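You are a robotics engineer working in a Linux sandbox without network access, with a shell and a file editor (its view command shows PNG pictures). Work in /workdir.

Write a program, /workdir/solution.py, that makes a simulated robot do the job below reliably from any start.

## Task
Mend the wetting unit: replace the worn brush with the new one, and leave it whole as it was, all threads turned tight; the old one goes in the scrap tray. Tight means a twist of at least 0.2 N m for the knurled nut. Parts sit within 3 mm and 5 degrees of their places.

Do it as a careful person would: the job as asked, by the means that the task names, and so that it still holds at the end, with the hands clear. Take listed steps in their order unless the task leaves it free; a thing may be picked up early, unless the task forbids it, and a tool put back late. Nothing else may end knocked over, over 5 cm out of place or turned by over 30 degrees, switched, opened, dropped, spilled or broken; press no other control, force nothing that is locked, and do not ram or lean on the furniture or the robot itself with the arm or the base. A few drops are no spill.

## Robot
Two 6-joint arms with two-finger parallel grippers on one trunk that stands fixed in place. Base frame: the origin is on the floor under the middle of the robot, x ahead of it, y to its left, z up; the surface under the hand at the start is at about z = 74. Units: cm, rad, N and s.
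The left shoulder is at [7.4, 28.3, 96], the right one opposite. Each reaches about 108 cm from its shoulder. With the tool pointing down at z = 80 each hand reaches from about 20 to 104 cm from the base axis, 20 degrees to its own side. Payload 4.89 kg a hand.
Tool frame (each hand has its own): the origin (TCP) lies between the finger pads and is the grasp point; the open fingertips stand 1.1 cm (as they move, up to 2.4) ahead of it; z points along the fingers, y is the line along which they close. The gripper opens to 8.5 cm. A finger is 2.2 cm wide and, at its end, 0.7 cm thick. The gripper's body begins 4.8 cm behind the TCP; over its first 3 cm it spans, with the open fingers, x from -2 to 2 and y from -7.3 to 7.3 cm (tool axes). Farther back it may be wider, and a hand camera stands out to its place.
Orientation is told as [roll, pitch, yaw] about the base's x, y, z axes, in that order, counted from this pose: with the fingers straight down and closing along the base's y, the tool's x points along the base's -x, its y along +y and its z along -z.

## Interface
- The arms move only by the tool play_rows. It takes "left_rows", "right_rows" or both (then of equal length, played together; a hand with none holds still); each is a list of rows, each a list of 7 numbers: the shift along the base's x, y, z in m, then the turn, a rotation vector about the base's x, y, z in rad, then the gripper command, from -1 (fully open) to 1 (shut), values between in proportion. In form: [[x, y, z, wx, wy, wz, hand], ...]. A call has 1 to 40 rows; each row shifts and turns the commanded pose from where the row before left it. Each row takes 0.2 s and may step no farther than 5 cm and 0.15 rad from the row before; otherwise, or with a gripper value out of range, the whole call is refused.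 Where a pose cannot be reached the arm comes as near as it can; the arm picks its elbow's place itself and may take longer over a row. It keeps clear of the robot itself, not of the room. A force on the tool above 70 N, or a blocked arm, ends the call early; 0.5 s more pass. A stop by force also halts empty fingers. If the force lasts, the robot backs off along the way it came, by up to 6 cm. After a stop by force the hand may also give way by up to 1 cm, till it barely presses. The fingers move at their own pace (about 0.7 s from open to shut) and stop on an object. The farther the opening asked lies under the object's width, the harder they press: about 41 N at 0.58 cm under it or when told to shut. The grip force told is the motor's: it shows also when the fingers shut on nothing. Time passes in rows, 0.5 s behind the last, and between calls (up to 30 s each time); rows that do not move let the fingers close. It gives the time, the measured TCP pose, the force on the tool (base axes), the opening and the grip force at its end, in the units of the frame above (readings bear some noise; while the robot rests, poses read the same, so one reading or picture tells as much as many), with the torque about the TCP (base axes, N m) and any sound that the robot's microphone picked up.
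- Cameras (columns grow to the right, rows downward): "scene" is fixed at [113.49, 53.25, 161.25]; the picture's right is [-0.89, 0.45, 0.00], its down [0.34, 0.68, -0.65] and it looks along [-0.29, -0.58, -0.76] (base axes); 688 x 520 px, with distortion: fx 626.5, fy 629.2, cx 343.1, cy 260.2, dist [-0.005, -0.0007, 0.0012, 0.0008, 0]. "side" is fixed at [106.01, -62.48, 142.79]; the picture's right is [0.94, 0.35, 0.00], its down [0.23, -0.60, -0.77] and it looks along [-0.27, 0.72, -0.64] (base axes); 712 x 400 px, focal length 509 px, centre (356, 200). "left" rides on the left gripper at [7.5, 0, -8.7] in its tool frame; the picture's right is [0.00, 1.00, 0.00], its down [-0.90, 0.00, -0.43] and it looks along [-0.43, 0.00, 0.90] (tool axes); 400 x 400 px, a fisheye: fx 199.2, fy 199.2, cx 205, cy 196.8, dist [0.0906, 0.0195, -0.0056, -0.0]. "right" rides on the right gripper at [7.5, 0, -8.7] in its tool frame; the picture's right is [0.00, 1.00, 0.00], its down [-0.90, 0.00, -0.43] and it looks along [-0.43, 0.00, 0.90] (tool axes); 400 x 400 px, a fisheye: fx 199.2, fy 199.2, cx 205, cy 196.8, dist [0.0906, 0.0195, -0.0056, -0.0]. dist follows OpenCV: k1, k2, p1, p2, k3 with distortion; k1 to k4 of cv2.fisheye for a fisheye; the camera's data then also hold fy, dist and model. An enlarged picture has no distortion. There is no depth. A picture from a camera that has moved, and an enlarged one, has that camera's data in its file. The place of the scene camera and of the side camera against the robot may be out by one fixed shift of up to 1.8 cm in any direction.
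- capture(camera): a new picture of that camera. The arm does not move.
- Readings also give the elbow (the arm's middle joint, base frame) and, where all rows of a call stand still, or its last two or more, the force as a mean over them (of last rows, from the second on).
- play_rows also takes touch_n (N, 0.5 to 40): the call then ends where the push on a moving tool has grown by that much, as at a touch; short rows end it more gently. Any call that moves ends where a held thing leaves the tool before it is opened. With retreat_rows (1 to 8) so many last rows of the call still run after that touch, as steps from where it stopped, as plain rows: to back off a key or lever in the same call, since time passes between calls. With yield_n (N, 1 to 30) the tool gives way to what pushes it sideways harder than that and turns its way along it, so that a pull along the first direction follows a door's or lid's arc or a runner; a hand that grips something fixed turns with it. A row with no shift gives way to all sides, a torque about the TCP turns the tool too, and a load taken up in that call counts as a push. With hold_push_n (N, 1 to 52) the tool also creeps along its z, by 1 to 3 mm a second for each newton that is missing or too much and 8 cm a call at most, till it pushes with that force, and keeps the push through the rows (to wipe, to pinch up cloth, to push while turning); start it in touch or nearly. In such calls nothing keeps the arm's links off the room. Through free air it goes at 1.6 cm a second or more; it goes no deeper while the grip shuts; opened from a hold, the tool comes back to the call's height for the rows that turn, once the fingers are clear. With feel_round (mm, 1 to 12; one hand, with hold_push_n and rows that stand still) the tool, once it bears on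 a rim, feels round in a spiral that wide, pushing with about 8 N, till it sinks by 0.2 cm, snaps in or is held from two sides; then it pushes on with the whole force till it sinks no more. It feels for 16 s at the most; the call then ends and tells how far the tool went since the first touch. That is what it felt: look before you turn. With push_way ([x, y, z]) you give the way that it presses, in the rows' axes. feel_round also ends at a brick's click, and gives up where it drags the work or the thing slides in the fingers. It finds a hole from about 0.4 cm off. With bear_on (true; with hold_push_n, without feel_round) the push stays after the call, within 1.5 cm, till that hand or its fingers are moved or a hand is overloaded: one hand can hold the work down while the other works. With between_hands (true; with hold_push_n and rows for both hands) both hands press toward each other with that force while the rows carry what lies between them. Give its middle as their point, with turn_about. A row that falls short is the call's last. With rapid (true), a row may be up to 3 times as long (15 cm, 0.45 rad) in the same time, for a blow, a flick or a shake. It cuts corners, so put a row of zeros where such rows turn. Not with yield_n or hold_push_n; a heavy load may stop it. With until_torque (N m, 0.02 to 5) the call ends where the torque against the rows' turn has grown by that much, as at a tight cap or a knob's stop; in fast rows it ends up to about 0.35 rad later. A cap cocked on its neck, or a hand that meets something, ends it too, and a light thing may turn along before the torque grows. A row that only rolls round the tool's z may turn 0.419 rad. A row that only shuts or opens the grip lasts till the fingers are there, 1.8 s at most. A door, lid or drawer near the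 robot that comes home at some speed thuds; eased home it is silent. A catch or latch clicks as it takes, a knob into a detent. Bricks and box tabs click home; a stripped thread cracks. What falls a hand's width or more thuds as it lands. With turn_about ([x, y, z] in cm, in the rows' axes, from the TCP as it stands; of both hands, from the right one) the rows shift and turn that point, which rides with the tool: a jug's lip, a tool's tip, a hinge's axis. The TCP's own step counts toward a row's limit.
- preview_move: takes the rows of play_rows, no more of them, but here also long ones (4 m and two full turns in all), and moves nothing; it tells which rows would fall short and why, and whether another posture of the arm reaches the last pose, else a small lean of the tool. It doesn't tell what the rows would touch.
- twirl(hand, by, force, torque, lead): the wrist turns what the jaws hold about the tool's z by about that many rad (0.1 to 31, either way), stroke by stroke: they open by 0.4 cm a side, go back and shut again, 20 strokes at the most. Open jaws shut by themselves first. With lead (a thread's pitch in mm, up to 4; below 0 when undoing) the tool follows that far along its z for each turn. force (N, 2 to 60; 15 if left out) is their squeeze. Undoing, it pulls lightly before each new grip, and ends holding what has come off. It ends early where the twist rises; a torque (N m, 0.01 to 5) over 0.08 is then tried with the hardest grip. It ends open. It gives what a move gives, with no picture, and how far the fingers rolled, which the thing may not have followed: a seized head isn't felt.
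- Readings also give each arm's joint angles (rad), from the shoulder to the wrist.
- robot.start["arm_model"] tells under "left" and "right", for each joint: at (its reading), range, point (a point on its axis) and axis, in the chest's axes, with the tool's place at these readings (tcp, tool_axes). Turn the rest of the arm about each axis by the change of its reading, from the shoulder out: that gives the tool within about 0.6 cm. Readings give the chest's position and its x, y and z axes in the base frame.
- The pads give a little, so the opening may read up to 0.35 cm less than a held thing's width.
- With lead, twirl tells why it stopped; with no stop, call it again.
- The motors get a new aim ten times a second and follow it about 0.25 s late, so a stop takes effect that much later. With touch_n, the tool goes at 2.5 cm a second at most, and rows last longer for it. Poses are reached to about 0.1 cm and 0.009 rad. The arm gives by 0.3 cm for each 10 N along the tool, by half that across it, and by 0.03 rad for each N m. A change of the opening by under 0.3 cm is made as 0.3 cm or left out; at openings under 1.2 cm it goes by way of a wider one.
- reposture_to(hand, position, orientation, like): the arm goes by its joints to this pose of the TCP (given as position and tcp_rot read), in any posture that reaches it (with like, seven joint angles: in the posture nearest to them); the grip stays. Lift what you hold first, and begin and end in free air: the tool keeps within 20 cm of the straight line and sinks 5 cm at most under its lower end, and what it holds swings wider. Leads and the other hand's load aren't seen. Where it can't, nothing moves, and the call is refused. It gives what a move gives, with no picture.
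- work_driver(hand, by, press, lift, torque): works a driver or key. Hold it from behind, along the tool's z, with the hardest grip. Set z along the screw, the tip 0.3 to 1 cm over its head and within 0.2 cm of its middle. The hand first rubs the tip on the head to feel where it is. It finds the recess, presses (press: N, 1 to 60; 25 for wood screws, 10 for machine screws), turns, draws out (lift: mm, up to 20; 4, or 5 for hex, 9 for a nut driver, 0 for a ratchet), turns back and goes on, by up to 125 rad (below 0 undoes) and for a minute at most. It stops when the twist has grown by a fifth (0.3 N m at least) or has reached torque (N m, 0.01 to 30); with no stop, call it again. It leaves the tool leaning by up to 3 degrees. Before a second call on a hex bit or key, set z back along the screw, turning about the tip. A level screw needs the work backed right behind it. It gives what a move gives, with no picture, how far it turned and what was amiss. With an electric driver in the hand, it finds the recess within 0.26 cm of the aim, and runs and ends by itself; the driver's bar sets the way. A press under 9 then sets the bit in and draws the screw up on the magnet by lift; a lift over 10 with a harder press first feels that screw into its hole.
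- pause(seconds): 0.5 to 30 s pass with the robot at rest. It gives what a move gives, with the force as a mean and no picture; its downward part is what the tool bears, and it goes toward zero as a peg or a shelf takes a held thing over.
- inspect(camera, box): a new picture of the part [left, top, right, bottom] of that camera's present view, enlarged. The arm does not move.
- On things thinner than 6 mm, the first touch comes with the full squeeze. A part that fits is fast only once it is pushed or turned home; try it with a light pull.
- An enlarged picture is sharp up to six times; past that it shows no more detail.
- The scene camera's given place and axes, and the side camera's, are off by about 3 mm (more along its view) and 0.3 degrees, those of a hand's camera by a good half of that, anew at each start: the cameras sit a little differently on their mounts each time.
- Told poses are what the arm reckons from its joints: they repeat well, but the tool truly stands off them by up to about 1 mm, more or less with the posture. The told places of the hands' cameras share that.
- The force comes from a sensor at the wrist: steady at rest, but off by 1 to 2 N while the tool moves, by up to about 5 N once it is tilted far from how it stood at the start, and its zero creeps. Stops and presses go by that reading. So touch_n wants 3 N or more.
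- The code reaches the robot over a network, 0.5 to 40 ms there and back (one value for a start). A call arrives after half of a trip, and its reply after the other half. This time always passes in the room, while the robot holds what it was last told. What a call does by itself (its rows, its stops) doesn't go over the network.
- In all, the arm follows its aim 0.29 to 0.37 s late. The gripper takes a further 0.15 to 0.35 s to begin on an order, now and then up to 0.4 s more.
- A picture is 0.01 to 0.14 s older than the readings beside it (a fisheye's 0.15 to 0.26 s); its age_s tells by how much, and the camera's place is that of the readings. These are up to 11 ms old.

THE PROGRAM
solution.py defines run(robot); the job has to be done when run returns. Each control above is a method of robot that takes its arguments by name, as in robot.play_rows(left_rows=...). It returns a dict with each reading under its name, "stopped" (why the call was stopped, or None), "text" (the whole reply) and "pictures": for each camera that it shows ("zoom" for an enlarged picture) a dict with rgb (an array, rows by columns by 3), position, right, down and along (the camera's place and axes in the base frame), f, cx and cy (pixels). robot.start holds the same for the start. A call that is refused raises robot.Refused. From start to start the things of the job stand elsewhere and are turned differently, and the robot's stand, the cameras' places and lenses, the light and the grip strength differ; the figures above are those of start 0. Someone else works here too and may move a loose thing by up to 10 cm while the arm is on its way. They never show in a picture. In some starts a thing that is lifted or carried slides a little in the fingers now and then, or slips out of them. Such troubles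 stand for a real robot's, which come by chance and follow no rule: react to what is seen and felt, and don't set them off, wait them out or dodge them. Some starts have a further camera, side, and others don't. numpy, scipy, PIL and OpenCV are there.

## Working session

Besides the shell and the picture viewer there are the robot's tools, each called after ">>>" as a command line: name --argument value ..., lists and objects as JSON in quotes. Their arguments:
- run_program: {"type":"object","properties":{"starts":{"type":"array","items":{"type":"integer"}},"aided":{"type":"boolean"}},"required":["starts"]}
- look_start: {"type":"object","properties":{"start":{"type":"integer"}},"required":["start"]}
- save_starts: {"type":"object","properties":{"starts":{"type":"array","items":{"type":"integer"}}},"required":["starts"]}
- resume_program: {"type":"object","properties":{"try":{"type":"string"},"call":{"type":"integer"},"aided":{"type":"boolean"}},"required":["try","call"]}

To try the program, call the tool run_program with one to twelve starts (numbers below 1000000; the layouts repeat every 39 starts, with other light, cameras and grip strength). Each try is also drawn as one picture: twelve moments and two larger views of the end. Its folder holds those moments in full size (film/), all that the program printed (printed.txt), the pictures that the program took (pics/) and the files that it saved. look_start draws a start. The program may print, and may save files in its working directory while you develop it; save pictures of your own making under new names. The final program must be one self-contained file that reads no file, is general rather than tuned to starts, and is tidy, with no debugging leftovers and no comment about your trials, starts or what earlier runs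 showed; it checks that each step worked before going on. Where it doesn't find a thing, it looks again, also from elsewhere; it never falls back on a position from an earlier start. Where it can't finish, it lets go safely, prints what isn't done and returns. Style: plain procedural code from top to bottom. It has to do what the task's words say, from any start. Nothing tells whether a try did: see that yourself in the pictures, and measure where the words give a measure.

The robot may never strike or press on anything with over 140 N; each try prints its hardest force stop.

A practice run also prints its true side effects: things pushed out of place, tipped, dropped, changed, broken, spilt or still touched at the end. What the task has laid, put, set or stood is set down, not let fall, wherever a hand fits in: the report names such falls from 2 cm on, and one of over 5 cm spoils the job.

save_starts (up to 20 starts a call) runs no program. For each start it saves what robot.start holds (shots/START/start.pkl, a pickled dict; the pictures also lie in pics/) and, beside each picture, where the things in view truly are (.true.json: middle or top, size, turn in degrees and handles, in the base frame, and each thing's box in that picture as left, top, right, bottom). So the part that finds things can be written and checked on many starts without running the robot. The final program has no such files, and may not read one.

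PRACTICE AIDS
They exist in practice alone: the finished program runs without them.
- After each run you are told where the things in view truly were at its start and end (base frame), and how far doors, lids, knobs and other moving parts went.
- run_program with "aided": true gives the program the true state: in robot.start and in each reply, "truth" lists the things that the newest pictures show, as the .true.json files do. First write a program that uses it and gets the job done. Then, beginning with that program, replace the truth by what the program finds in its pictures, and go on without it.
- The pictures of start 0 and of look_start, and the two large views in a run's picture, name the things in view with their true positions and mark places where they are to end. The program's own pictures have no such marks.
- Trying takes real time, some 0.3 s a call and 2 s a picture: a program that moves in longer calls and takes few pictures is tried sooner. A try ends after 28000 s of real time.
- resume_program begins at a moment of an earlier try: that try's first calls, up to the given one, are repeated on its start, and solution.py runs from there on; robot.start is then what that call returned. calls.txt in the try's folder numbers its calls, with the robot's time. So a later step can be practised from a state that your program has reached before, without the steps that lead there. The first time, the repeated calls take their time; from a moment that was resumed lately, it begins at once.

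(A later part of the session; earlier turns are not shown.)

>>> run_program --starts '[300,301,302,303,304,305,306,307,308,309,310,318]'

```text
start 300: the program ran to its end; ended at 757 s after 310 calls; force stops 0; side effects: none; picture: runs/045_start300/film.png
truly, at the start (base frame, cm): new brush middle [96.0, -25.0, 76.3], turned -103.0 degrees; clamp plate middle [84.0, -10.0, 77.5], turned 90.0 degrees; knurled nut middle [84.0, -15.8, 78.9], turned 90.0 degrees; knurled nut middle [84.0, -4.2, 78.9], turned 90.0 degrees; worn brush middle [84.0, -10.0, 77.5], turned 90.0 degrees; scrap tray top [98.8, 4.1, 74.4], turned 65.0 degrees; leaflet middle [54.9, -0.1, 87.3], turned 72.0 degrees
truly, at the end (base frame, cm): new brush middle [83.9, -10.0, 77.5], turned -90.0 degrees; clamp plate middle [84.1, -9.9, 77.5], turned 90.0 degrees; knurled nut middle [84.0, -15.8, 78.9], turned -118.0 degrees; knurled nut middle [84.0, -4.2, 78.9], turned -119.0 degrees; worn brush middle [98.8, 3.9, 76.7], turned 155.0 degrees; scrap tray top [98.8, 4.1, 74.4], turned 65.0 degrees
Trouble: the tray is not where it seemed to be
Trouble: the plate is not where it should be
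The nut 1 is tight at 0.39 N m.
The nut 2 is tight at 0.41 N m.
The wetting unit is mended.

start 301: the program ran to its end; ended at 739 s after 312 calls; force stops 0; side effects: none; picture: runs/045_start301/film.png
truly, at the start (base frame, cm): new brush middle [79.1, -26.9, 76.3], turned -20.0 degrees; clamp plate middle [74.0, 5.0, 77.5], turned 90.0 degrees; knurled nut middle [74.0, -0.8, 78.9], turned 90.0 degrees; knurled nut middle [74.0, 10.8, 78.9], turned 90.0 degrees; worn brush middle [74.0, 5.0, 77.5], turned 90.0 degrees; scrap tray top [77.8, 30.9, 74.4], turned 112.0 degrees; scrap tray middle [77.8, 30.9, 75.5], turned 112.0 degrees; leaflet middle [47.6, 9.5, 87.3], turned 90.0 degrees
truly, at the end (base frame, cm): new brush middle [74.0, 4.9, 77.5], turned -90.0 degrees; clamp plate middle [74.0, 5.1, 77.5], turned 90.0 degrees; knurled nut middle [74.0, -0.8, 78.9], turned -116.0 degrees; knurled nut middle [74.0, 10.8, 78.9], turned -121.0 degrees; worn brush middle [77.9, 31.3, 76.7], turned 97.0 degrees; scrap tray top [77.8, 30.9, 74.4], turned 112.0 degrees; leaflet middle [47.6, 9.5, 87.3], turned 90.0 degrees
The nut 1 is tight at 0.36 N m.
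The nut 2 is tight at 0.40 N m.
The wetting unit is mended.

start 302: the program ran to its end; ended at 854 s after 341 calls; force stops 0; side effects: none; picture: runs/045_start302/film.png
truly, at the start (base frame, cm): new brush middle [94.0, -21.6, 76.3], turned -118.0 degrees; clamp plate middle [84.0, 0.0, 77.5], turned 90.0 degrees; knurled nut middle [84.0, -5.8, 78.9], turned 90.0 degrees; knurled nut middle [84.0, 5.8, 78.9], turned 90.0 degrees; worn brush middle [84.0, 0.0, 77.5], turned 90.0 degrees; scrap tray top [79.4, 18.4, 74.4], turned 89.0 degrees; leaflet middle [57.3, 8.1, 87.3], turned 106.0 degrees; scrap tray middle [79.4, 18.4, 75.5], turned 89.0 degrees
truly, at the end (base frame, cm): new brush middle [84.0, 0.0, 77.5], turned -89.0 degrees; clamp plate middle [84.0, -0.1, 77.5], turned 90.0 degrees; knurled nut middle [84.0, -5.8, 78.9], turned -113.0 degrees; knurled nut middle [84.0, 5.8, 78.9], turned -118.0 degrees; worn brush middle [79.3, 18.6, 76.7], turned 89.0 degrees; scrap tray top [79.4, 18.4, 74.4], turned 89.0 degrees
Trouble: no hand can carry the new brush from where it lies
Trouble: no hand can carry the new brush from where it lies
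The nut 1 is tight at 0.36 N m.
The nut 2 is tight at 0.36 N m.
The wetting unit is mended.

start 303: the program ran to its end; ended at 711 s after 300 calls; force stops 0; side effects: none; picture: runs/045_start303/film.png
truly, at the start (base frame, cm): new brush middle [88.0, -9.1, 76.3], turned 63.0 degrees; clamp plate middle [79.0, -5.0, 77.5], turned 90.0 degrees; knurled nut middle [79.0, -10.8, 78.9], turned 90.0 degrees; knurled nut middle [79.0, 0.8, 78.9], turned 90.0 degrees; worn brush middle [79.0, -5.0, 77.5], turned 90.0 degrees; scrap tray top [82.1, 15.2, 74.4], turned 78.0 degrees; leaflet middle [50.7, 8.7, 87.3], turned 99.0 degrees; scrap tray middle [82.1, 15.2, 75.5], turned 78.0 degrees
truly, at the end (base frame, cm): new brush middle [78.9, -5.1, 77.5], turned 90.0 degrees; clamp plate middle [79.0, -5.0, 77.5], turned 90.0 degrees; knurled nut middle [79.0, -10.8, 78.9], turned -114.0 degrees; knurled nut middle [79.0, 0.8, 78.9], turned -123.0 degrees; worn brush middle [82.1, 15.1, 76.7], turned 94.0 degrees; scrap tray top [82.1, 15.2, 74.4], turned 78.0 degrees; leaflet middle [50.7, 8.7, 87.3], turned 99.0 degrees
Trouble: the nut 1 slipped from the fingers
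Trouble: the tray is not where it seemed to be
The nut 1 is tight at 0.44 N m.
The nut 2 is tight at 0.39 N m.
The wetting unit is mended.

start 304: the program ran to its end; ended at 725 s after 304 calls; force stops 0; side effects: none; picture: runs/045_start304/film.png
truly, at the start (base frame, cm): new brush middle [89.0, -12.3, 76.3], turned 165.0 degrees; clamp plate middle [84.0, 5.0, 77.5], turned 90.0 degrees; knurled nut middle [84.0, -0.8, 78.9], turned 90.0 degrees; knurled nut middle [84.0, 10.8, 78.9], turned 90.0 degrees; worn brush middle [84.0, 5.0, 77.5], turned 90.0 degrees; scrap tray top [97.7, 26.2, 74.4], turned 68.0 degrees; leaflet middle [51.5, -5.7, 87.3], turned 76.0 degrees
truly, at the end (base frame, cm): new brush middle [83.9, 5.0, 77.5], turned -90.0 degrees; clamp plate middle [84.0, 5.0, 77.5], turned 90.0 degrees; knurled nut middle [84.0, -0.8, 78.9], turned -116.0 degrees; knurled nut middle [84.0, 10.8, 78.9], turned -114.0 degrees; worn brush middle [97.7, 26.1, 76.7], turned 159.0 degrees; scrap tray top [97.7, 26.2, 74.4], turned 68.0 degrees
Trouble: the tray is not where it seemed to be
The nut 1 is tight at 0.42 N m.
The nut 2 is tight at 0.44 N m.
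The wetting unit is mended.

start 305: the program ran to its end; ended at 745 s after 305 calls; force stops 0; side effects: none; picture: runs/045_start305/film.png
truly, at the start (base frame, cm): new brush middle [89.5, -23.4, 76.3], turned 46.0 degrees; clamp plate middle [79.0, 5.0, 77.5], turned 90.0 degrees; knurled nut middle [79.0, -0.8, 78.9], turned 90.0 degrees; knurled nut middle [79.0, 10.8, 78.9], turned 90.0 degrees; worn brush middle [79.0, 5.0, 77.5], turned 90.0 degrees; scrap tray top [92.3, 20.7, 74.4], turned 129.0 degrees; leaflet middle [54.9, 14.3, 87.3], turned 102.0 degrees; scrap tray middle [92.3, 20.7, 75.5], turned 129.0 degrees
truly, at the end (base frame, cm): new brush middle [78.9, 4.9, 77.5], turned 90.0 degrees; clamp plate middle [79.0, 5.0, 77.5], turned 90.0 degrees; knurled nut middle [79.0, -0.8, 78.9], turned -121.0 degrees; knurled nut middle [79.0, 10.8, 78.9], turned -114.0 degrees; worn brush middle [92.2, 21.5, 76.7], turned 84.0 degrees; scrap tray top [92.3, 20.7, 74.4], turned 129.0 degrees; leaflet middle [54.9, 14.3, 87.3], turned 102.0 degrees
The nut 1 is tight at 0.38 N m.
The nut 2 is tight at 0.36 N m.
The wetting unit is mended.

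start 306: the program ran to its end; ended at 700 s after 289 calls; force stops 0; side effects: none; picture: runs/045_start306/film.png
truly, at the start (base frame, cm): new brush middle [91.6, -16.6, 76.3], turned 36.0 degrees; clamp plate middle [69.0, -5.0, 77.5], turned 90.0 degrees; knurled nut middle [69.0, -10.8, 78.9], turned 90.0 degrees; knurled nut middle [69.0, 0.8, 78.9], turned 90.0 degrees; worn brush middle [69.0, -5.0, 77.5], turned 90.0 degrees; scrap tray top [67.8, 21.0, 74.4], turned 65.0 degrees; leaflet middle [46.8, -7.6, 87.3], turned 92.0 degrees; scrap tray middle [67.8, 21.0, 75.5], turned 65.0 degrees
truly, at the end (base frame, cm): new brush middle [69.0, -5.0, 77.5], turned 91.0 degrees; clamp plate middle [69.0, -4.9, 77.5], turned 90.0 degrees; knurled nut middle [69.0, -10.8, 78.9], turned -120.0 degrees; knurled nut middle [69.0, 0.8, 78.9], turned -113.0 degrees; worn brush middle [67.8, 21.2, 76.7], turned 96.0 degrees; scrap tray top [67.8, 21.0, 74.4], turned 65.0 degrees; scrap tray middle [67.8, 21.0, 75.5], turned 65.0 degrees
The nut 1 is tight at 0.43 N m.
The nut 2 is tight at 0.37 N m.
The wetting unit is mended.

start 307: the program ran to its end; ended at 759 s after 315 calls; force stops 0; side effects: none; picture: runs/045_start307/film.png
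truly, at the start (base frame, cm): new brush middle [96.7, -4.2, 76.3], turned -9.0 degrees; clamp plate middle [84.0, 0.0, 77.5], turned 90.0 degrees; knurled nut middle [84.0, -5.8, 78.9], turned 90.0 degrees; knurled nut middle [84.0, 5.8, 78.9], turned 90.0 degrees; worn brush middle [84.0, 0.0, 77.5], turned 90.0 degrees; scrap tray top [81.6, 20.6, 74.4], turned 120.0 degrees; scrap tray middle [81.6, 20.6, 75.5], turned 120.0 degrees; leaflet middle [54.2, 1.2, 87.3], turned 77.0 degrees
truly, at the end (base frame, cm): new brush middle [84.0, 0.0, 77.5], turned 91.0 degrees; clamp plate middle [84.0, 0.0, 77.5], turned 90.0 degrees; knurled nut middle [84.0, -5.8, 78.9], turned -118.0 degrees; knurled nut middle [84.0, 5.8, 78.9], turned -114.0 degrees; worn brush middle [81.6, 20.4, 76.7], turned 90.0 degrees; scrap tray top [81.6, 20.6, 74.4], turned 120.0 degrees
Trouble: the new brush is not where it should be
The nut 1 is tight at 0.42 N m.
The nut 2 is tight at 0.38 N m.
The wetting unit is mended.

start 308: the program ran to its end; ended at 721 s after 303 calls; force stops 0; side effects: none; picture: runs/045_start308/film.png
truly, at the start (base frame, cm): new brush middle [82.5, -23.9, 76.3], turned -17.0 degrees; clamp plate middle [84.0, -5.0, 77.5], turned 90.0 degrees; knurled nut middle [84.0, -10.8, 78.9], turned 90.0 degrees; knurled nut middle [84.0, 0.8, 78.9], turned 90.0 degrees; worn brush middle [84.0, -5.0, 77.5], turned 90.0 degrees; scrap tray top [82.3, 18.3, 74.4], turned 121.0 degrees; leaflet middle [59.9, -18.7, 87.3], turned 77.0 degrees; scrap tray middle [82.3, 18.3, 75.5], turned 121.0 degrees
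truly, at the end (base frame, cm): new brush middle [84.0, -5.0, 77.5], turned -89.0 degrees; clamp plate middle [84.0, -4.9, 77.5], turned 90.0 degrees; knurled nut middle [84.0, -10.8, 78.9], turned -122.0 degrees; knurled nut middle [84.0, 0.8, 78.9], turned -114.0 degrees; worn brush middle [82.3, 18.2, 76.7], turned 90.0 degrees; scrap tray top [82.3, 18.3, 74.4], turned 121.0 degrees; leaflet middle [59.9, -18.7, 87.3], turned 77.0 degrees
Trouble: the tray is not where it seemed to be
The nut 1 is tight at 0.37 N m.
The nut 2 is tight at 0.42 N m.
The wetting unit is mended.

start 309: the program ran to its end; ended at 676 s after 284 calls; force stops 0; side effects: none; picture: runs/045_start309/film.png
truly, at the start (base frame, cm): new brush middle [78.9, -28.0, 76.3], turned 103.0 degrees; clamp plate middle [69.0, 0.0, 77.5], turned 90.0 degrees; knurled nut middle [69.0, -5.8, 78.9], turned 90.0 degrees; knurled nut middle [69.0, 5.8, 78.9], turned 90.0 degrees; worn brush middle [69.0, 0.0, 77.5], turned 90.0 degrees; scrap tray top [78.2, 18.0, 74.4], turned 89.0 degrees; scrap tray middle [78.2, 18.0, 75.5], turned 89.0 degrees; leaflet middle [45.0, -4.2, 87.3], turned 75.0 degrees
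truly, at the end (base frame, cm): new brush middle [69.0, 0.0, 77.5], turned 91.0 degrees; clamp plate middle [69.0, 0.0, 77.5], turned 90.0 degrees; knurled nut middle [69.0, -5.8, 78.9], turned -120.0 degrees; knurled nut middle [69.0, 5.8, 78.9], turned -112.0 degrees; worn brush middle [78.4, 18.3, 76.7], turned 88.0 degrees; scrap tray top [78.2, 18.0, 74.4], turned 89.0 degrees
The nut 1 is tight at 0.39 N m.
The nut 2 is tight at 0.36 N m.
The wetting unit is mended.

start 310: the program ran to its end; ended at 749 s after 318 calls; force stops 0; side effects: none; picture: runs/045_start310/film.png
truly, at the start (base frame, cm): new brush middle [87.0, -32.1, 76.3], turned -121.0 degrees; clamp plate middle [84.0, -15.0, 77.5], turned 90.0 degrees; knurled nut middle [84.0, -20.8, 78.9], turned 90.0 degrees; knurled nut middle [84.0, -9.2, 78.9], turned 90.0 degrees; worn brush middle [84.0, -15.0, 77.5], turned 90.0 degrees; scrap tray top [76.4, 9.6, 74.4], turned 57.0 degrees; leaflet middle [59.0, -26.1, 87.3], turned 74.0 degrees; scrap tray middle [76.4, 9.6, 75.5], turned 57.0 degrees
truly, at the end (base frame, cm): new brush middle [84.0, -15.0, 77.5], turned -89.0 degrees; clamp plate middle [84.1, -15.0, 77.5], turned 90.0 degrees; knurled nut middle [84.0, -20.8, 78.9], turned -111.0 degrees; knurled nut middle [84.0, -9.2, 78.9], turned -116.0 degrees; worn brush middle [76.4, 9.5, 76.7], turned 86.0 degrees; scrap tray top [76.4, 9.6, 74.4], turned 57.0 degrees; leaflet middle [59.0, -26.1, 87.3], turned 74.0 degrees
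Trouble: the nut 1 slipped from the fingers
Trouble: the nut 1 is caught
Trouble: the tray is not where it seemed to be
The nut 1 is tight at 0.36 N m.
The nut 2 is tight at 0.38 N m.
The wetting unit is mended.

start 318: the program ran to its end; ended at 672 s after 274 calls; force stops 0; side effects: none; picture: runs/045_start318/film.png
truly, at the start (base frame, cm): new brush middle [74.1, -26.7, 76.3], turned 100.0 degrees; clamp plate middle [79.0, -10.0, 77.5], turned 90.0 degrees; knurled nut middle [79.0, -15.8, 78.9], turned 90.0 degrees; knurled nut middle [79.0, -4.2, 78.9], turned 90.0 degrees; worn brush middle [79.0, -10.0, 77.5], turned 90.0 degrees; scrap tray top [77.7, 8.0, 74.4], turned 90.0 degrees; leaflet middle [56.0, 0.2, 87.3], turned 96.0 degrees; scrap tray middle [77.7, 8.0, 75.5], turned 90.0 degrees
truly, at the end (base frame, cm): new brush middle [79.0, -10.0, 77.5], turned 90.0 degrees; clamp plate middle [79.0, -10.0, 77.5], turned 89.0 degrees; knurled nut middle [79.0, -15.8, 78.9], turned -109.0 degrees; knurled nut middle [79.0, -4.2, 78.9], turned -123.0 degrees; worn brush middle [77.6, 8.3, 76.7], turned 90.0 degrees; scrap tray top [77.7, 8.0, 74.4], turned 90.0 degrees
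The nut 1 is tight at 0.36 N m.
The nut 2 is tight at 0.37 N m.
The wetting unit is mended.
```

View /workdir/runs/045_start302/film.png

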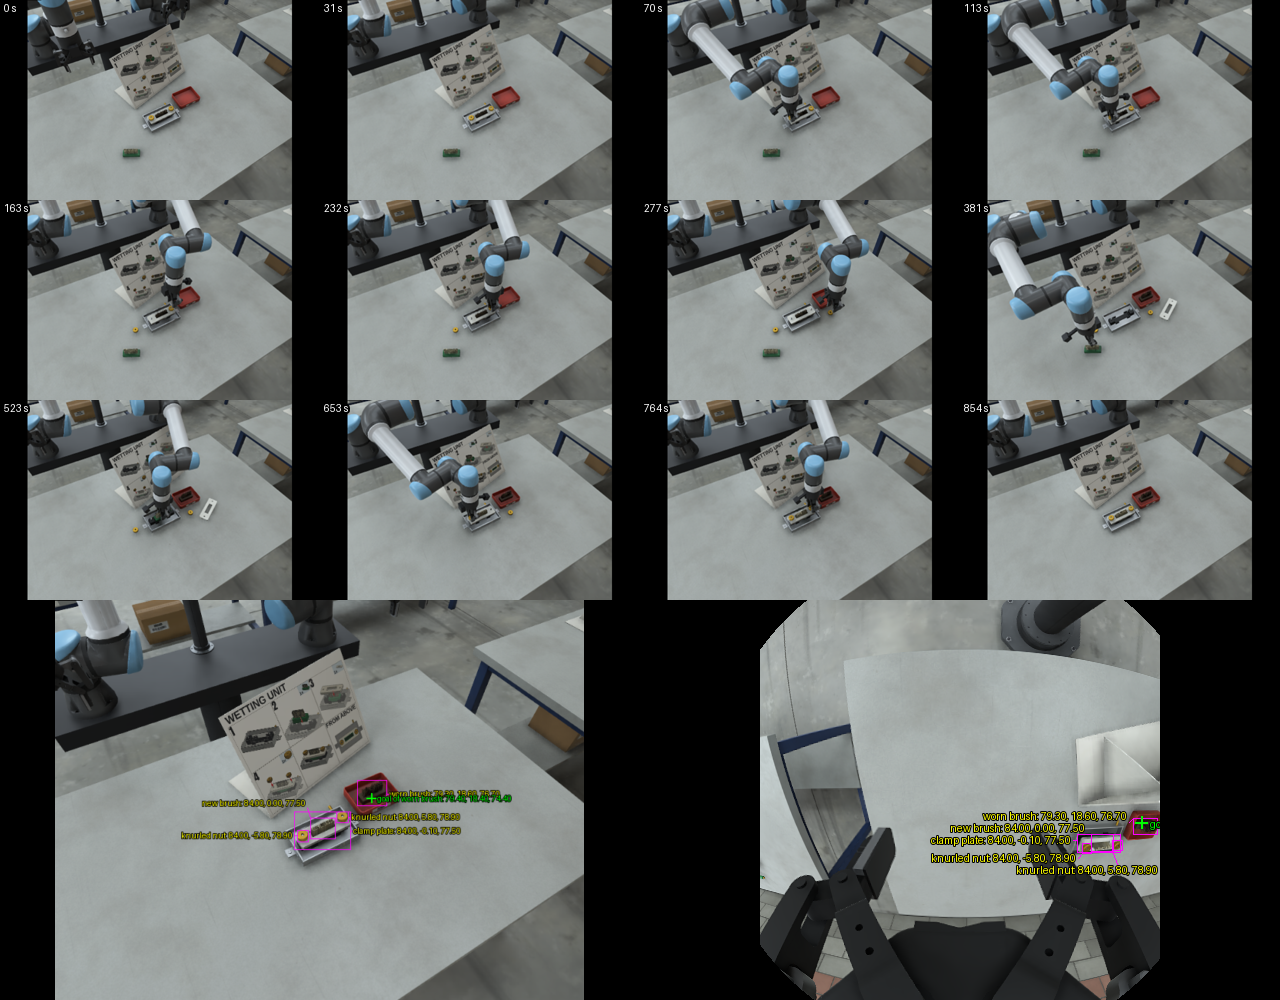

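View /workdir/runs/045_start310/film.png

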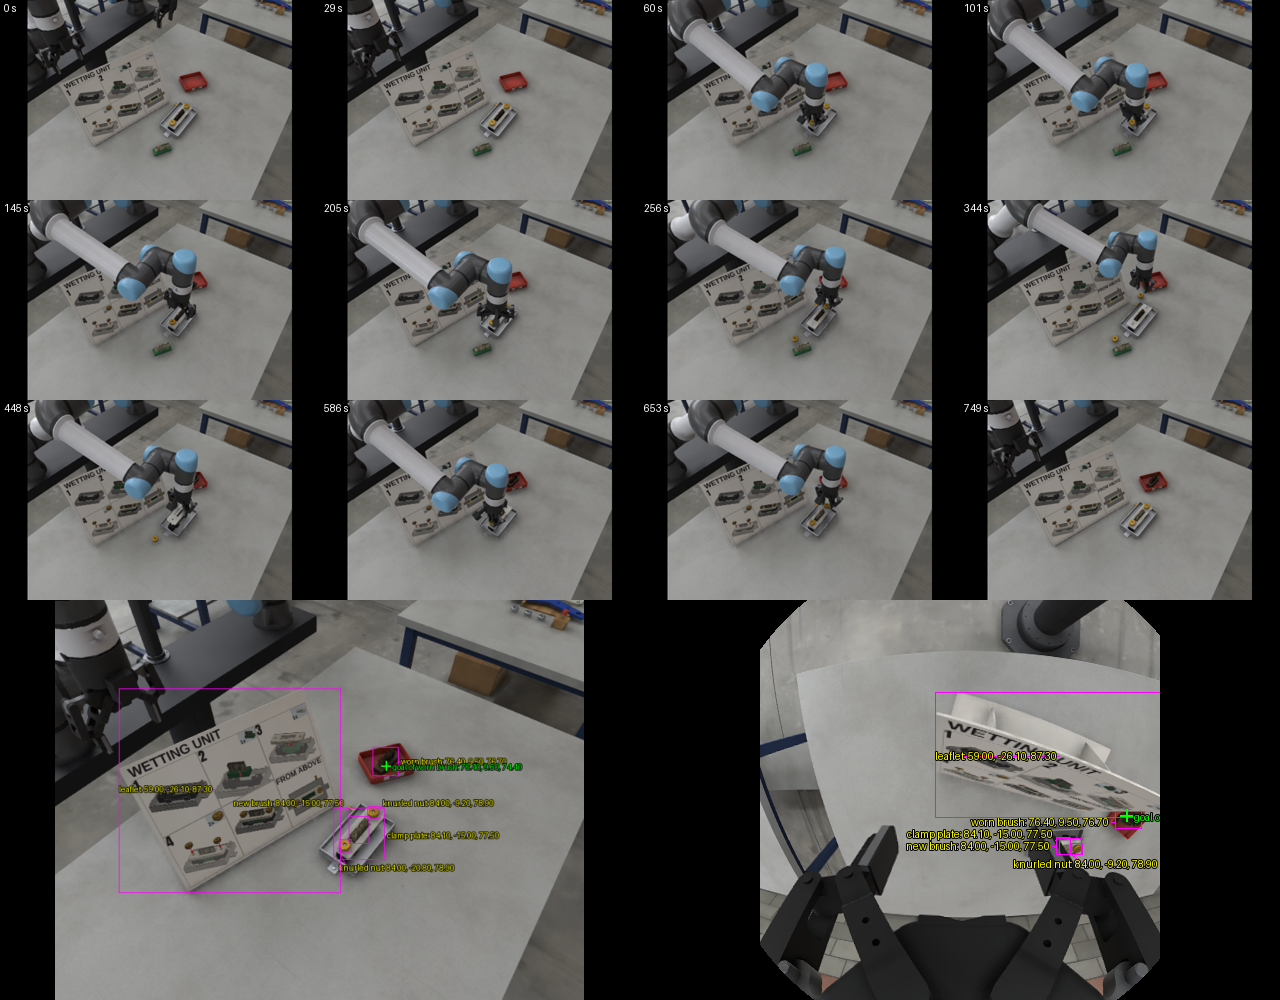

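```bash
cd /workdir && sed -n 1,470p solution.py
```

```text
"""Mend the wetting unit: nuts off, plate off, change the brush, plate on, nuts tight.

Lengths are in cm. A pose is a 4 x 4 matrix. A part's x runs along its length and its z is
up when it stands as it should; its origin is the middle of the body that gets gripped.
"""
import contextlib
import itertools

import cv2
import numpy as np
from scipy.spatial import cKDTree
from scipy.spatial.transform import Rotation

# ---------------------------------------------------------------------------- sizes

STUD = 5.8                     # from the unit's middle to each stud
PLATE_TOP = 4.0                # heights are above the table
SEAT_FLOOR = 1.2
TRAY_FLOOR = 0.4
PITCH = 0.1
THREAD = 0.62                  # how far a nut travels from loose to tight
TWIST = 0.36                   # N m that the nuts are turned to
TWIST_ENOUGH = 0.26            # the least that counts as tight if the fingers slip before that

KIND = {'nut 1': 'nut', 'nut 2': 'nut', 'plate': 'plate', 'worn brush': 'brush',
        'new brush': 'brush', 'tray': 'tray', 'leaflet': 'leaflet', 'unit': 'unit'}
NUTS = ('nut 1', 'nut 2')
END = {'nut 1': -1, 'nut 2': 1}
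# The height of each thing's origin when it stands, and how far it reaches out from there.
FOOT = {'nut': 1.15, 'plate': 0.5, 'brush': 0.9, 'tray': 1.5}
RADIUS = {'nut': 1.7, 'plate': 7.6, 'brush': 4.6, 'tray': 8.2}
# The tilts in degrees at which each thing can lie on the table.
TILTS = {'nut': (0, 46, 90, 180), 'plate': (0,), 'brush': (0, 90, 105, 180), 'tray': (0,)}
# How closely each thing's outline is expected to lie on the edges in a picture.
SLACK = {'nut': 0.02, 'plate': 0.03, 'brush': 0.03, 'tray': 0.08}
# Each thing's colour, and the least area of it that counts as a sighting.
COLOUR = {'nut 1': ('gold', 1.0), 'nut 2': ('gold', 1.0), 'plate': ('pale', 16.0), 'tray': ('red', 15.0),
          'worn brush': ('brown', 8.0), 'new brush': ('green', 3.0)}

SIDE = {'right': -1, 'left': 1}
OTHER = {'right': 'left', 'left': 'right'}
WIDE = 8.5                     # the gripper's full opening
STRETCH = 81.0                 # the most that upper arm and forearm span
WRIST = 24.2                   # from the wrist's middle to the TCP
MOST_LEAN = 0.92               # how far the tool may lean from straight down
STAND_OFF = 4.5                # how far behind a grip the hand stops to look
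# The ways tried to a pose: the clearance wanted, and how far ahead and outward each swerves.
DETOURS = ((1.5, 0, 0), (1.5, 8, 0), (1.5, -8, 0), (1.5, 15, 12), (1.5, 0, 15), (0.5, 0, 0), (0.5, -8, 6))
DOWN = np.diag([-1.0, 1.0, -1.0, 1.0])
ENDWISE = (0, np.pi)           # the two turns in which a long part looks the same
BINS = 16                      # how many directions of edges are told apart
RANDOM = np.random.default_rng(0)

link = {}       # the robot, its newest readings and the present doubt
cameras = {}    # each camera's lens, white and measured offset
hands = {}      # each hand's commanded pose, opening and load
places = {}     # the pose of each thing as last seen
seats = {}      # where each part sits in the whole unit
fitters = {}    # the hand that has measured each seat and works at it
threads = {}    # for each nut on its thread, whether it is tight
lost = set()    # parts that are no longer where they were last seen
fallen = set()  # parts that slipped and have not been set down properly since
bumps = []      # the grips to which the hand has lately found its way barred


class Trouble(Exception):
    """A step didn't work as it should."""


def attempt(step, *arguments):
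    """Runs a step. Gives what went wrong in it, or None."""
    try:
        step(*arguments)
    except (Trouble, link['robot'].Refused) as trouble:
        print('Trouble:', trouble)
        return str(trouble)
    return None


# ---------------------------------------------------------------------------- poses

def shift(x=0.0, y=0.0, z=0.0):
    pose = np.eye(4)
    pose[:3, 3] = x, y, z
    return pose


def turn(x=0.0, y=0.0, z=0.0):
    pose = np.eye(4)
    pose[:3, :3] = cv2.Rodrigues(np.array([x, y, z], float))[0]
    return pose


def level(x, y, z, yaw):
    return shift(x, y, z) @ turn(z=yaw)


def carried(pose, points):
    return np.asarray(points, float) @ pose[:3, :3].T + pose[:3, 3]


def yaw_of(pose):
    return np.arctan2(pose[1, 0], pose[0, 0])


def tilt_of(pose):
    return np.arccos(np.clip(pose[2, 2], -1, 1))


def apart(a, b):
    return np.linalg.norm(a[:3, 3] - b[:3, 3])


def turn_between(a, b):
    return Rotation.from_matrix(b[:3, :3] @ a[:3, :3].T).as_rotvec()


def wrapped(angle, period=2 * np.pi):
    return (angle + period / 2) % period - period / 2


def lowest(boxes, poses):
    """The height of a solid's lowest corner at a pose, or at each of several."""
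    up = poses[..., 2, :3]
    return poses[..., 2, 3] + (up @ boxes[:, :3].T - np.abs(up) @ boxes[:, 3:].T).min(-1)


def table_z():
    return places['unit'][2, 3] if 'unit' in places else 74.0


def floor_z(spot):
    """The height of what a thing lies on at this spot: the tray's floor or the table."""
    inside = 'tray' in places.keys() - lost and np.linalg.norm(spot[:2] - places['tray'][:2, 3]) < 5
    return table_z() + TRAY_FLOOR * inside


# ---------------------------------------------------------------------------- how things look
# A mark is a point, a tangent with the face on its left, that face's normal, and the normal
# of the face next to it. It shows when the first face looks at the camera and the other doesn't.

UP, NONE = np.array([0.0, 0.0, 1.0]), np.zeros(3)


def line_marks(corners, face, other=NONE, step=0.35):
    marks = []
    for a, b in zip(np.array(corners[:-1], float), np.array(corners[1:], float)):
        count = max(1, round(np.linalg.norm(b - a) / step))
        marks += [[a + (b - a) * (i + 0.5) / count, b - a, face, other] for i in range(count)]
    return marks


def ring_marks(radius, z, count, x=0.0, way=1, face=90, other=None):
    """A round edge. The normals of its faces are given by how many degrees they rise."""
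    def normal(a, rise):
        return NONE if rise is None else (turn(z=a) @ turn(y=-np.radians(rise)))[:3, 0]

    return [[(x, 0, z) + radius * normal(a, 0), way * normal(a + np.pi / 2, 0), normal(a, face), normal(a, other)]
            for a in (np.arange(count) + 0.25) * 2 * np.pi / count]


def cut_rectangle(x, y, cut):
    return [(x, cut - y), (x, y - cut), (x - cut, y), (cut - x, y), (-x, y - cut), (-x, cut - y),
            (cut - x, -y), (x - cut, -y)]


def prism_marks(outline, low, high, step):
    """The silhouette of an upright prism with a counter-clockwise outline."""
    outline = np.array(outline, float)
    edges = np.roll(outline, -1, 0) - outline
    normals = np.column_stack([edges[:, 1], -edges[:, 0], 0 * edges[:, 0]])
    marks = []
    for i, (a, b) in enumerate(zip(outline, outline + edges)):
        for ends, face, other in (([(*a, high), (*b, high)], UP, normals[i]),
                                  ([(*a, low), (*b, low)], normals[i], -UP),
                                  ([(*a, high), (*a, low)], normals[i], normals[i - 1])):
            marks += line_marks(ends, face, other, step) + line_marks(ends[::-1], other, face, step)
    return marks


def nut_looks(x=0.0):
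    knurl = [(x + 1.36 * np.cos(a), 1.36 * np.sin(a)) for a in np.arange(16) * np.pi / 8]
    collar = ring_marks(0.73, -1.12, 24, x, 1, -45, -90) + ring_marks(0.73, -1.12, 24, x, -1, -90, -45)
    rings = [(1.2, 0.55, 48, 90), (0.412, 0.55, 24, 90), (1.2, 0.55, 36, 55, 90), (1.2, -0.55, 36, -65, -90),
             (1.2, -0.55, 36, -90), (0.705, -1.13, 24, -90), (0.412, -1.13, 12, -90)]
    return [('gold', 0.4, prism_marks(knurl, -0.5, 0.45, 0.5) + collar),
            ('crease', 0.6, [mark for ring in rings for mark in ring_marks(*ring[:3], x, 1, *ring[3:])])]


def plate_looks():
    """The plate is the same on both faces."""
    rim = [(*corner, 0.5) for corner in cut_rectangle(7.2, 2.4, 0.4)]
    slot = [(3.38 * x, 0.97 * y, 0.5) for x, y in ((1, 1), (1, -1), (-1, -1), (-1, 1), (1, 1))]
    holes = ring_marks(0.38, 0.5, 12, x=STUD, way=-1) + ring_marks(0.38, 0.5, 12, x=-STUD, way=-1)
    face = [(0.5, line_marks(rim + rim[:1], UP, step=0.6)), (0.3, line_marks(slot, UP, step=0.5)), (0.2, holes)]
    return [('light', weight, [*marks, *np.multiply(marks, (1, -1, -1))]) for weight, marks in face]


def brush_looks(colour):
    tufts = [[(x, 0, z), UP, NONE, NONE] for x in np.linspace(-2.5, 2.5, 5) for z in (2.2, 3.4)]
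    return [(colour, 0.8, prism_marks(cut_rectangle(3.86, 1.46, 0.05), -0.86, 0.86, 0.4)),
            ('bristles', 0.2, tufts)]


def fingertip_looks():
    """The outline of the open fingers' pads, in the tool's frame."""
    edges = np.array([[(1.1, 4.93, 0.0), (1.1, 4.93, 0.7)], [(1.1, 4.9, 0.88), (1.1, 4.4, 0.88)],
                      [(0.6, 4.27, 1.22), (-0.6, 4.27, 1.22)], [(-1.09, 4.27, 0.6), (-1.09, 4.27, -1.5)]])
    both = [*edges[:, ::-1], *edges * [1, -1, 1]]
    return [('light', 1.0, [mark for edge in both for mark in line_marks(edge, NONE, step=0.08)])]


LOOKS = {'nut 1': nut_looks(), 'nut 2': nut_looks(), 'plate': plate_looks(),
         'both nuts': [(a[0], a[1], a[2] + b[2]) for a, b in zip(nut_looks(-STUD), nut_looks(STUD))],
         'new brush': brush_looks('green'), 'worn brush': brush_looks('brown'),
         'tray': [('red', 1.0, prism_marks(cut_rectangle(6.47, 4.97, 0.5), -1.1, 1.45, 1.0))],
         'fingertips': fingertip_looks()}
LOOKS = {name: [(channel, weight, np.array(marks, np.float32)) for channel, weight, marks in looks]
         for name, looks in LOOKS.items()}

# The leaflet's sheet leans back; its frame has x to the reader's right and y up the page.
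SHEET = shift(0, -1.7, 13.4) @ turn(x=np.radians(59))
# Its dark print: middle, half size and darkness of each patch.
PRINT = [(-10.1, 13.0, 9.6, 1.1, 0.45), (-13.4, 5.0, 5.5, 3.0, 0.7), (-0.2, 2.5, 6.0, 3.1, 0.35),
         (-0.2, 4.5, 2.5, 2.0, 0.35), (13.1, 3.7, 5.8, 3.6, 0.3), (-13.1, -10.4, 5.6, 2.8, 0.18),
         (0.0, -7.8, 5.6, 3.2, 0.55), (13.6, -9.2, 5.4, 3.3, 0.42), (12.9, -2.0, 6.2, 0.9, 0.3)]


# ---------------------------------------------------------------------------- reading pictures

def axes_of(picture):
    return np.array([picture['right'], picture['down'], picture['along']], float)


def fisheye_radius(picture, angle):
    return angle * np.polyval([*picture['dist'][::-1], 1.0], angle ** 2)


def project(picture, points):
    local = (np.asarray(points, float) - picture['position']) @ axes_of(picture).T
    x, y, z = np.moveaxis(local, -1, 0)
    if picture.get('model') == 'fisheye':
        radius = np.hypot(x, y) + 1e-9
        scale = fisheye_radius(picture, np.minimum(np.arctan2(radius, z), 1.5)) / radius
    else:
        scale = 1 / np.maximum(z, 0.1)
    return np.stack([picture['cx'] + picture['f'] * x * scale,
                     picture['cy'] + picture.get('fy', picture['f']) * y * scale], -1)


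def on_plane(picture, pixel, z):
    """Where the ray through a pixel meets the level plane at height z."""
    x = (pixel[0] - picture['cx']) / picture['f']
    y = (pixel[1] - picture['cy']) / picture.get('fy', picture['f'])
    ahead = 1.0
    if picture.get('model') == 'fisheye':
        angles = np.linspace(0, 1.5, 200)
        radius = np.hypot(x, y) + 1e-9
        ahead = radius / np.tan(np.interp(radius, fisheye_radius(picture, angles), angles))
    ray = np.array([x, y, ahead]) @ axes_of(picture)
    return picture['position'] + ray * (z - picture['position'][2]) / min(ray[2], -0.01)


def balanced(picture, blur):
    """The picture's colours with the table as white."""
    return cv2.GaussianBlur(picture['rgb'].astype(np.float32), (0, 0), blur) / np.float32(picture['white'])


def colour_mask(picture, colour, sheen=0.0):
    """Where a picture has this colour. Sheen says how much paler than it is brown may look."""
    red, green, blue = cv2.split(balanced(picture, 0.9))
    if colour == 'pale':
        about = cv2.medianBlur(np.uint8(np.clip(100 * green, 0, 255)), 151) / 100
        return (green > 1.09 * about) & (about > 0.6) & (blue > 0.85 * red) & (blue < 1.04 * red)
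    if colour == 'green':
        return green > 1.17 * red + 0.018
    if colour == 'red':
        return (red > 1.9 * green + 0.03) & (blue > 0.55 * green)
    warm = (green > 0.55 * red) & (green < 1.05 * red) & (blue < (0.8 + sheen) * red - 0.015)
    gold = warm & (blue < np.maximum(0.48 * red - 0.05, red - 0.48))
    if colour == 'gold':
        return gold
    if colour == 'brown':
        return warm & ~gold & (red < 0.9)
    grey = np.log(balanced(picture, 0.6)[..., 0] + 0.1)
    rough = np.abs(grey - cv2.medianBlur(grey, 5))
    return warm & (cv2.GaussianBlur(rough, (0, 0), 3) > 0.02)


def distance_maps(picture, channel):
    """For each direction, how far each pixel lies from an edge of the channel that faces that way."""
    if channel in picture:
        return picture[channel]
    if channel == 'bristles':
        layers = [cv2.medianBlur(colour_mask(picture, channel).astype(np.uint8), 7) > 0]
    else:
        if channel in ('light', 'crease'):
            image = balanced(picture, 1.0)[..., :2].mean(2)
        else:
            image = cv2.medianBlur(colour_mask(picture, channel, 0.07).astype(np.uint8), 5).astype(np.float32)
            image = cv2.GaussianBlur(image, (0, 0), 1.5)
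        du, dv = (cv2.Sobel(image, cv2.CV_32F, *way) * 1000 for way in ((1, 0), (0, 1)))
        edges = cv2.Canny(du.astype(np.int16), dv.astype(np.int16), 70, 140, L2gradient=True) > 0
        period = np.pi if channel == 'crease' else 2 * np.pi
        facing = np.arctan2(dv, du)
        layers = [edges & (np.abs(wrapped(facing - k * 2 * np.pi / BINS, period)) < 0.5) for k in range(BINS)]
    picture[channel] = np.vstack([np.minimum(cv2.distanceTransform((~layer).astype(np.uint8), cv2.DIST_L2, 5), 999)
                                  for layer in layers])
    return picture[channel]


def match(name, pictures, poses, slack, stride=1):
    """How well the thing's marks lie on the pictures' edges at each pose, from 0 to 1."""
    if len(poses) > 2000:
        return np.concatenate([match(name, pictures, poses[i:i + 2000], slack, stride)
                               for i in range(0, len(poses), 2000)])
    shares = []
    for channel, _, marks in LOOKS[name]:
        points, tangents, faces, others = np.moveaxis(marks[::stride], 1, 0)
        hits = counts = 0.0
        for picture in pictures:
            height, width = picture['rgb'].shape[:2]
            rotation = np.float32(axes_of(picture) @ poses[:, :3, :3])
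            origin = np.float32((poses[:, :3, 3] - picture['position']) @ axes_of(picture).T)
            eye = -np.einsum('nij,ni->nj', rotation, origin)
            shows = (eye @ faces.T >= (points * faces).sum(1)) & (eye @ others.T <= (points * others).sum(1))
            x, y, z = np.moveaxis(rotation @ points.T + origin[..., None], 1, 0)
            tx, ty, tz = np.moveaxis(rotation @ tangents.T, 1, 0)
            scale = np.float32(picture['f']) / np.maximum(z, 1)
            u, v = np.float32(picture['cx'] - 0.5) + x * scale, np.float32(picture['cy'] - 0.5) + y * scale
            inside = (u > 0) & (u < width - 1) & (v > 0) & (v < height - 1)
            maps = distance_maps(picture, channel)
            layer = np.rint(np.arctan2(x * tz - tx * z, ty * z - y * tz) * np.float32(BINS / 2 / np.pi))
            v += layer % (len(maps) // height) * height
            off = cv2.remap(maps, u, v, cv2.INTER_LINEAR) / (scale * slack)
            hits = hits + ((shows & inside) / (1 + off * off)).sum(1)
            counts = counts + shows.sum(1) * picture.get('share', 1.0)
        shares.append(hits / np.maximum(counts, 0.1 * len(points) * len(pictures)))
    return sum(weight * np.minimum(share, 3 * shares[0]) for (_, weight, _), share in zip(LOOKS[name], shares))


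def nudged(poses, steps, axes=np.eye(3)):
    """Poses shifted and turned about their own origins by steps that are given in these axes."""
    out = np.broadcast_to(poses, (len(steps), 4, 4)).copy()
    out[:, :3, 3] += steps[:, :3] @ axes.T
    out[:, :3, :3] = Rotation.from_rotvec(steps[:, 3:] @ axes.T).as_matrix() @ out[:, :3, :3]
    return out


def refine(name, pictures, pose, spread, axes=np.eye(3), slack=0.04):
    """The best pose near the given one, and its match; spread says how far off each freedom may be."""
    mean, cover = np.zeros(6), np.diag(np.square(spread) + 1e-12)
    for i in range(26):
        count = 1000 if i < 2 else 200
        steps = mean + RANDOM.standard_normal((count, 6)) @ np.linalg.cholesky(cover + 1e-14 * np.eye(6)).T
        steps = np.clip(steps, -3 * np.array(spread), 3 * np.array(spread))
        scores = match(name, pictures, nudged(pose, steps, axes), max(slack, 0.6 * max(spread[:3]) * 0.8 ** i))
        best = steps[np.argsort(-scores)[:20]] - mean
        mean, cover = mean + best.mean(0), 0.35 * cover + 0.65 * best.T @ best / len(best)
    pose = nudged(pose, mean[None], axes)
    return pose[0], match(name, pictures, pose, 2 * slack)[0]


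def best_pose(name, pictures, spot, tilts=None):
    """The thing's likeliest pose near a spot and its match: at rest at one of these tilts, or else anyhow."""
    kind, tumbled, floor = KIND[name], tilts is None, floor_z(spot)
    reach, count = 2.0 + 0.3 * RADIUS[kind], 60000 if tumbled else 12000 * len(tilts)
    rests = np.array([resting(kind, tilt) for tilt in tilts or TILTS[kind]])
    poses = nudged(shift(*spot[:2], floor) @ RANDOM.choice(rests, count),
                   RANDOM.uniform(-1, 1, (count, 6)) * [reach, reach, 0, 0, 0, np.pi])
    if tumbled:
        leans = RANDOM.standard_normal((count, 6)) * [0, 0, 0, 1, 1, 0]
        poses = nudged(poses, leans * RANDOM.choice([0.1, 0.4 if kind == 'plate' else 0.8], (count, 1)))
        poses[:, 2, 3] += floor - lowest(SOLID[kind], poses) + 6 * RANDOM.uniform(0, 1, count) ** 2
    freedom = np.array([1, 1, tumbled, tumbled, tumbled, 1]) / np.repeat([1, 0.7 * RADIUS[kind]], 3)
    scores = match(name, pictures, poses, 0.6, 3)
    poses = poses[np.argsort(-scores)[:300]]
    for size, kept in zip(np.geomspace(0.5, 0.06, 16), np.geomspace(300, 8, 16).astype(int)):
        steps = RANDOM.standard_normal((len(poses), 4500 // len(poses), 6)) * freedom * size * 0.7
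        steps[:, 0] = 0
        tries = nudged(np.repeat(poses, steps.shape[1], 0), steps.reshape(-1, 6))
        tries[:, 2, 3] += np.maximum(floor - 0.05 - lowest(SOLID[kind], tries), 0)
        scores = match(name, pictures, tries, size, 2).reshape(len(poses), -1)
        poses = tries.reshape(len(poses), -1, 4, 4)[np.arange(len(poses)), scores.argmax(1)]
        poses = poses[np.argsort(-scores.max(1))[:kept]]
    starts = list(poses[:2])
    if kind == 'nut':
        starts += [level(*poses[0, :2, 3], lowest(SOLID[kind], poses[0]), 0) @ rest for rest in rests[[0, -1]]]
    if tumbled:
        starts += [poses[0] @ turn(x=roll) for roll in ((-0.22, 0.22) if kind == 'plate' else [np.pi])]
    freedom[2] = max(tumbled, 0.35 * (len(pictures) > 1))
    fits = [refine(name, pictures, start, spread * freedom) for start in starts for spread in (0.12, 0.25)]
    fits = [(pose, score - 0.4 * max(floor - 0.2 - lowest(SOLID[kind], pose), 0)) for pose, score in fits]
    pose, score = max(fits, key=lambda fit: fit[1])
    sunk = floor - lowest(SOLID[kind], pose)
    return shift(z=max(sunk, 0) if tumbled else sunk) @ pose, score


def strays(picture, name, height, unknown=()):
    """The patches of a thing's colour that no known thing explains, as (place, area)."""
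    colour, least = COLOUR[name]
    mask = cv2.medianBlur(colour_mask(picture, colour).astype(np.uint8), 3)
    alike = {KIND[name]: CLOUD[KIND[name]], **(BRASS if name in NUTS else {'leaflet': CLOUD['leaflet']})}
    for known in places.keys() - lost - {*unknown}:
        if KIND[known] in alike:
            outline = cv2.convexHull(np.int32(project(picture, carried(places[known], alike[KIND[known]]))))
            cv2.drawContours(mask, [outline], 0, 0, cv2.FILLED)
            cv2.drawContours(mask, [outline], 0, 0, 7)
    mask = cv2.morphologyEx(mask, cv2.MORPH_CLOSE, np.ones((5, 5), np.uint8))
    _, _, stats, middles = cv2.connectedComponentsWithStats(mask)
    found = []
    for pixels, middle in zip(stats[1:, cv2.CC_STAT_AREA], middles[1:]):
        place = on_plane(picture, middle + 0.5, table_z() + height)
        area = pixels * (np.linalg.norm(place - picture['position']) / picture['f']) ** 2
        if 25 < place[0] < 125 and abs(place[1]) < 75 and area > least:
            found.append((place, area))
    return sorted(found, key=lambda patch: -patch[1])


def nut_pair(picture):
    """The unit's rough pose from its two nuts, or None."""
    patches = strays(picture, 'nut 1', PLATE_TOP + FOOT['nut'], (*NUTS, 'unit'))
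    nuts = [patch for patch in patches if 2.2 < patch[1] < 13]
    pairs = [(abs(np.linalg.norm(a - b) - 2 * STUD) + 0.15 * (abs(size_a - 6) + abs(size_b - 6)), a, b)
             for (a, size_a), (b, size_b) in itertools.combinations(nuts, 2)]
    misfit, a, b = min(pairs, key=lambda pair: pair[0], default=(np.inf, None, None))
    if misfit > 1.8:
        return None
    return level(*(a + b)[:2] / 2, table_z(), np.arctan2(*(b - a)[1::-1]) % np.pi)


def print_match(picture, stands):
    """How like the leaflet's print the picture is for each stand (x, y, yaw), from -1 to 1."""
    a, b = (grid.ravel() for grid in np.mgrid[-20:21:2.0, -13:14:2.0])
    paper = -sum(dark * np.exp(-0.7 * (((a - x) / w) ** 2 + ((b - y) / h) ** 2) ** 2) for x, y, w, h, dark in PRINT)
    paper = (paper - paper.mean()) / paper.std()
    x, y, z = carried(SHEET, np.column_stack([a, b, 0 * a])).T
    cos, sin = np.cos(stands[:, 2:]), np.sin(stands[:, 2:])
    points = np.stack([stands[:, :1] + cos * x - sin * y, stands[:, 1:2] + sin * x + cos * y,
                       table_z() + z + 0 * cos], -1)
    if 'soft' not in picture:
        picture['soft'] = balanced(picture, picture['f'] / 125).mean(2)
    seen = cv2.remap(picture['soft'], np.float32(project(picture, points)), None, cv2.INTER_LINEAR, borderValue=0.6)
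    return seen @ paper / len(paper) / (seen.std(1) + 0.01)


def find_leaflet(picture):
    """How well the leaflet's print shows where it shows best, and the leaflet's pose there."""
    found = []
    for yaw in np.arange(0, 2 * np.pi, 0.17):
        stands = np.array([(x, y, yaw) for x in np.arange(24, 110, 2.5) for y in np.arange(-56, 57, 2.5)])
        scores = print_match(picture, stands)
        found.append((scores.max(), stands[scores.argmax()]))
    score, stand = max(found, key=lambda one: one[0])
    for size in (1.0, 0.5, 0.2):
        stands = stand + RANDOM.uniform(-size, size, (500, 3)) * [2.5, 2.5, 0.2]
        scores = print_match(picture, stands)
        score, stand = scores.max(), stands[scores.argmax()]
    return score, level(*stand[:2], table_z(), stand[2])


# ---------------------------------------------------------------------------- room to move
# A solid is a list of boxes, each a middle and a half size.

def mirrored(*boxes):
    return np.unique([np.multiply(box, (x, y, 1, 1, 1, 1)) + 0.0
                      for box in boxes for x in (1, -1) for y in (1, -1)], axis=0)


def filled(boxes, step):
```

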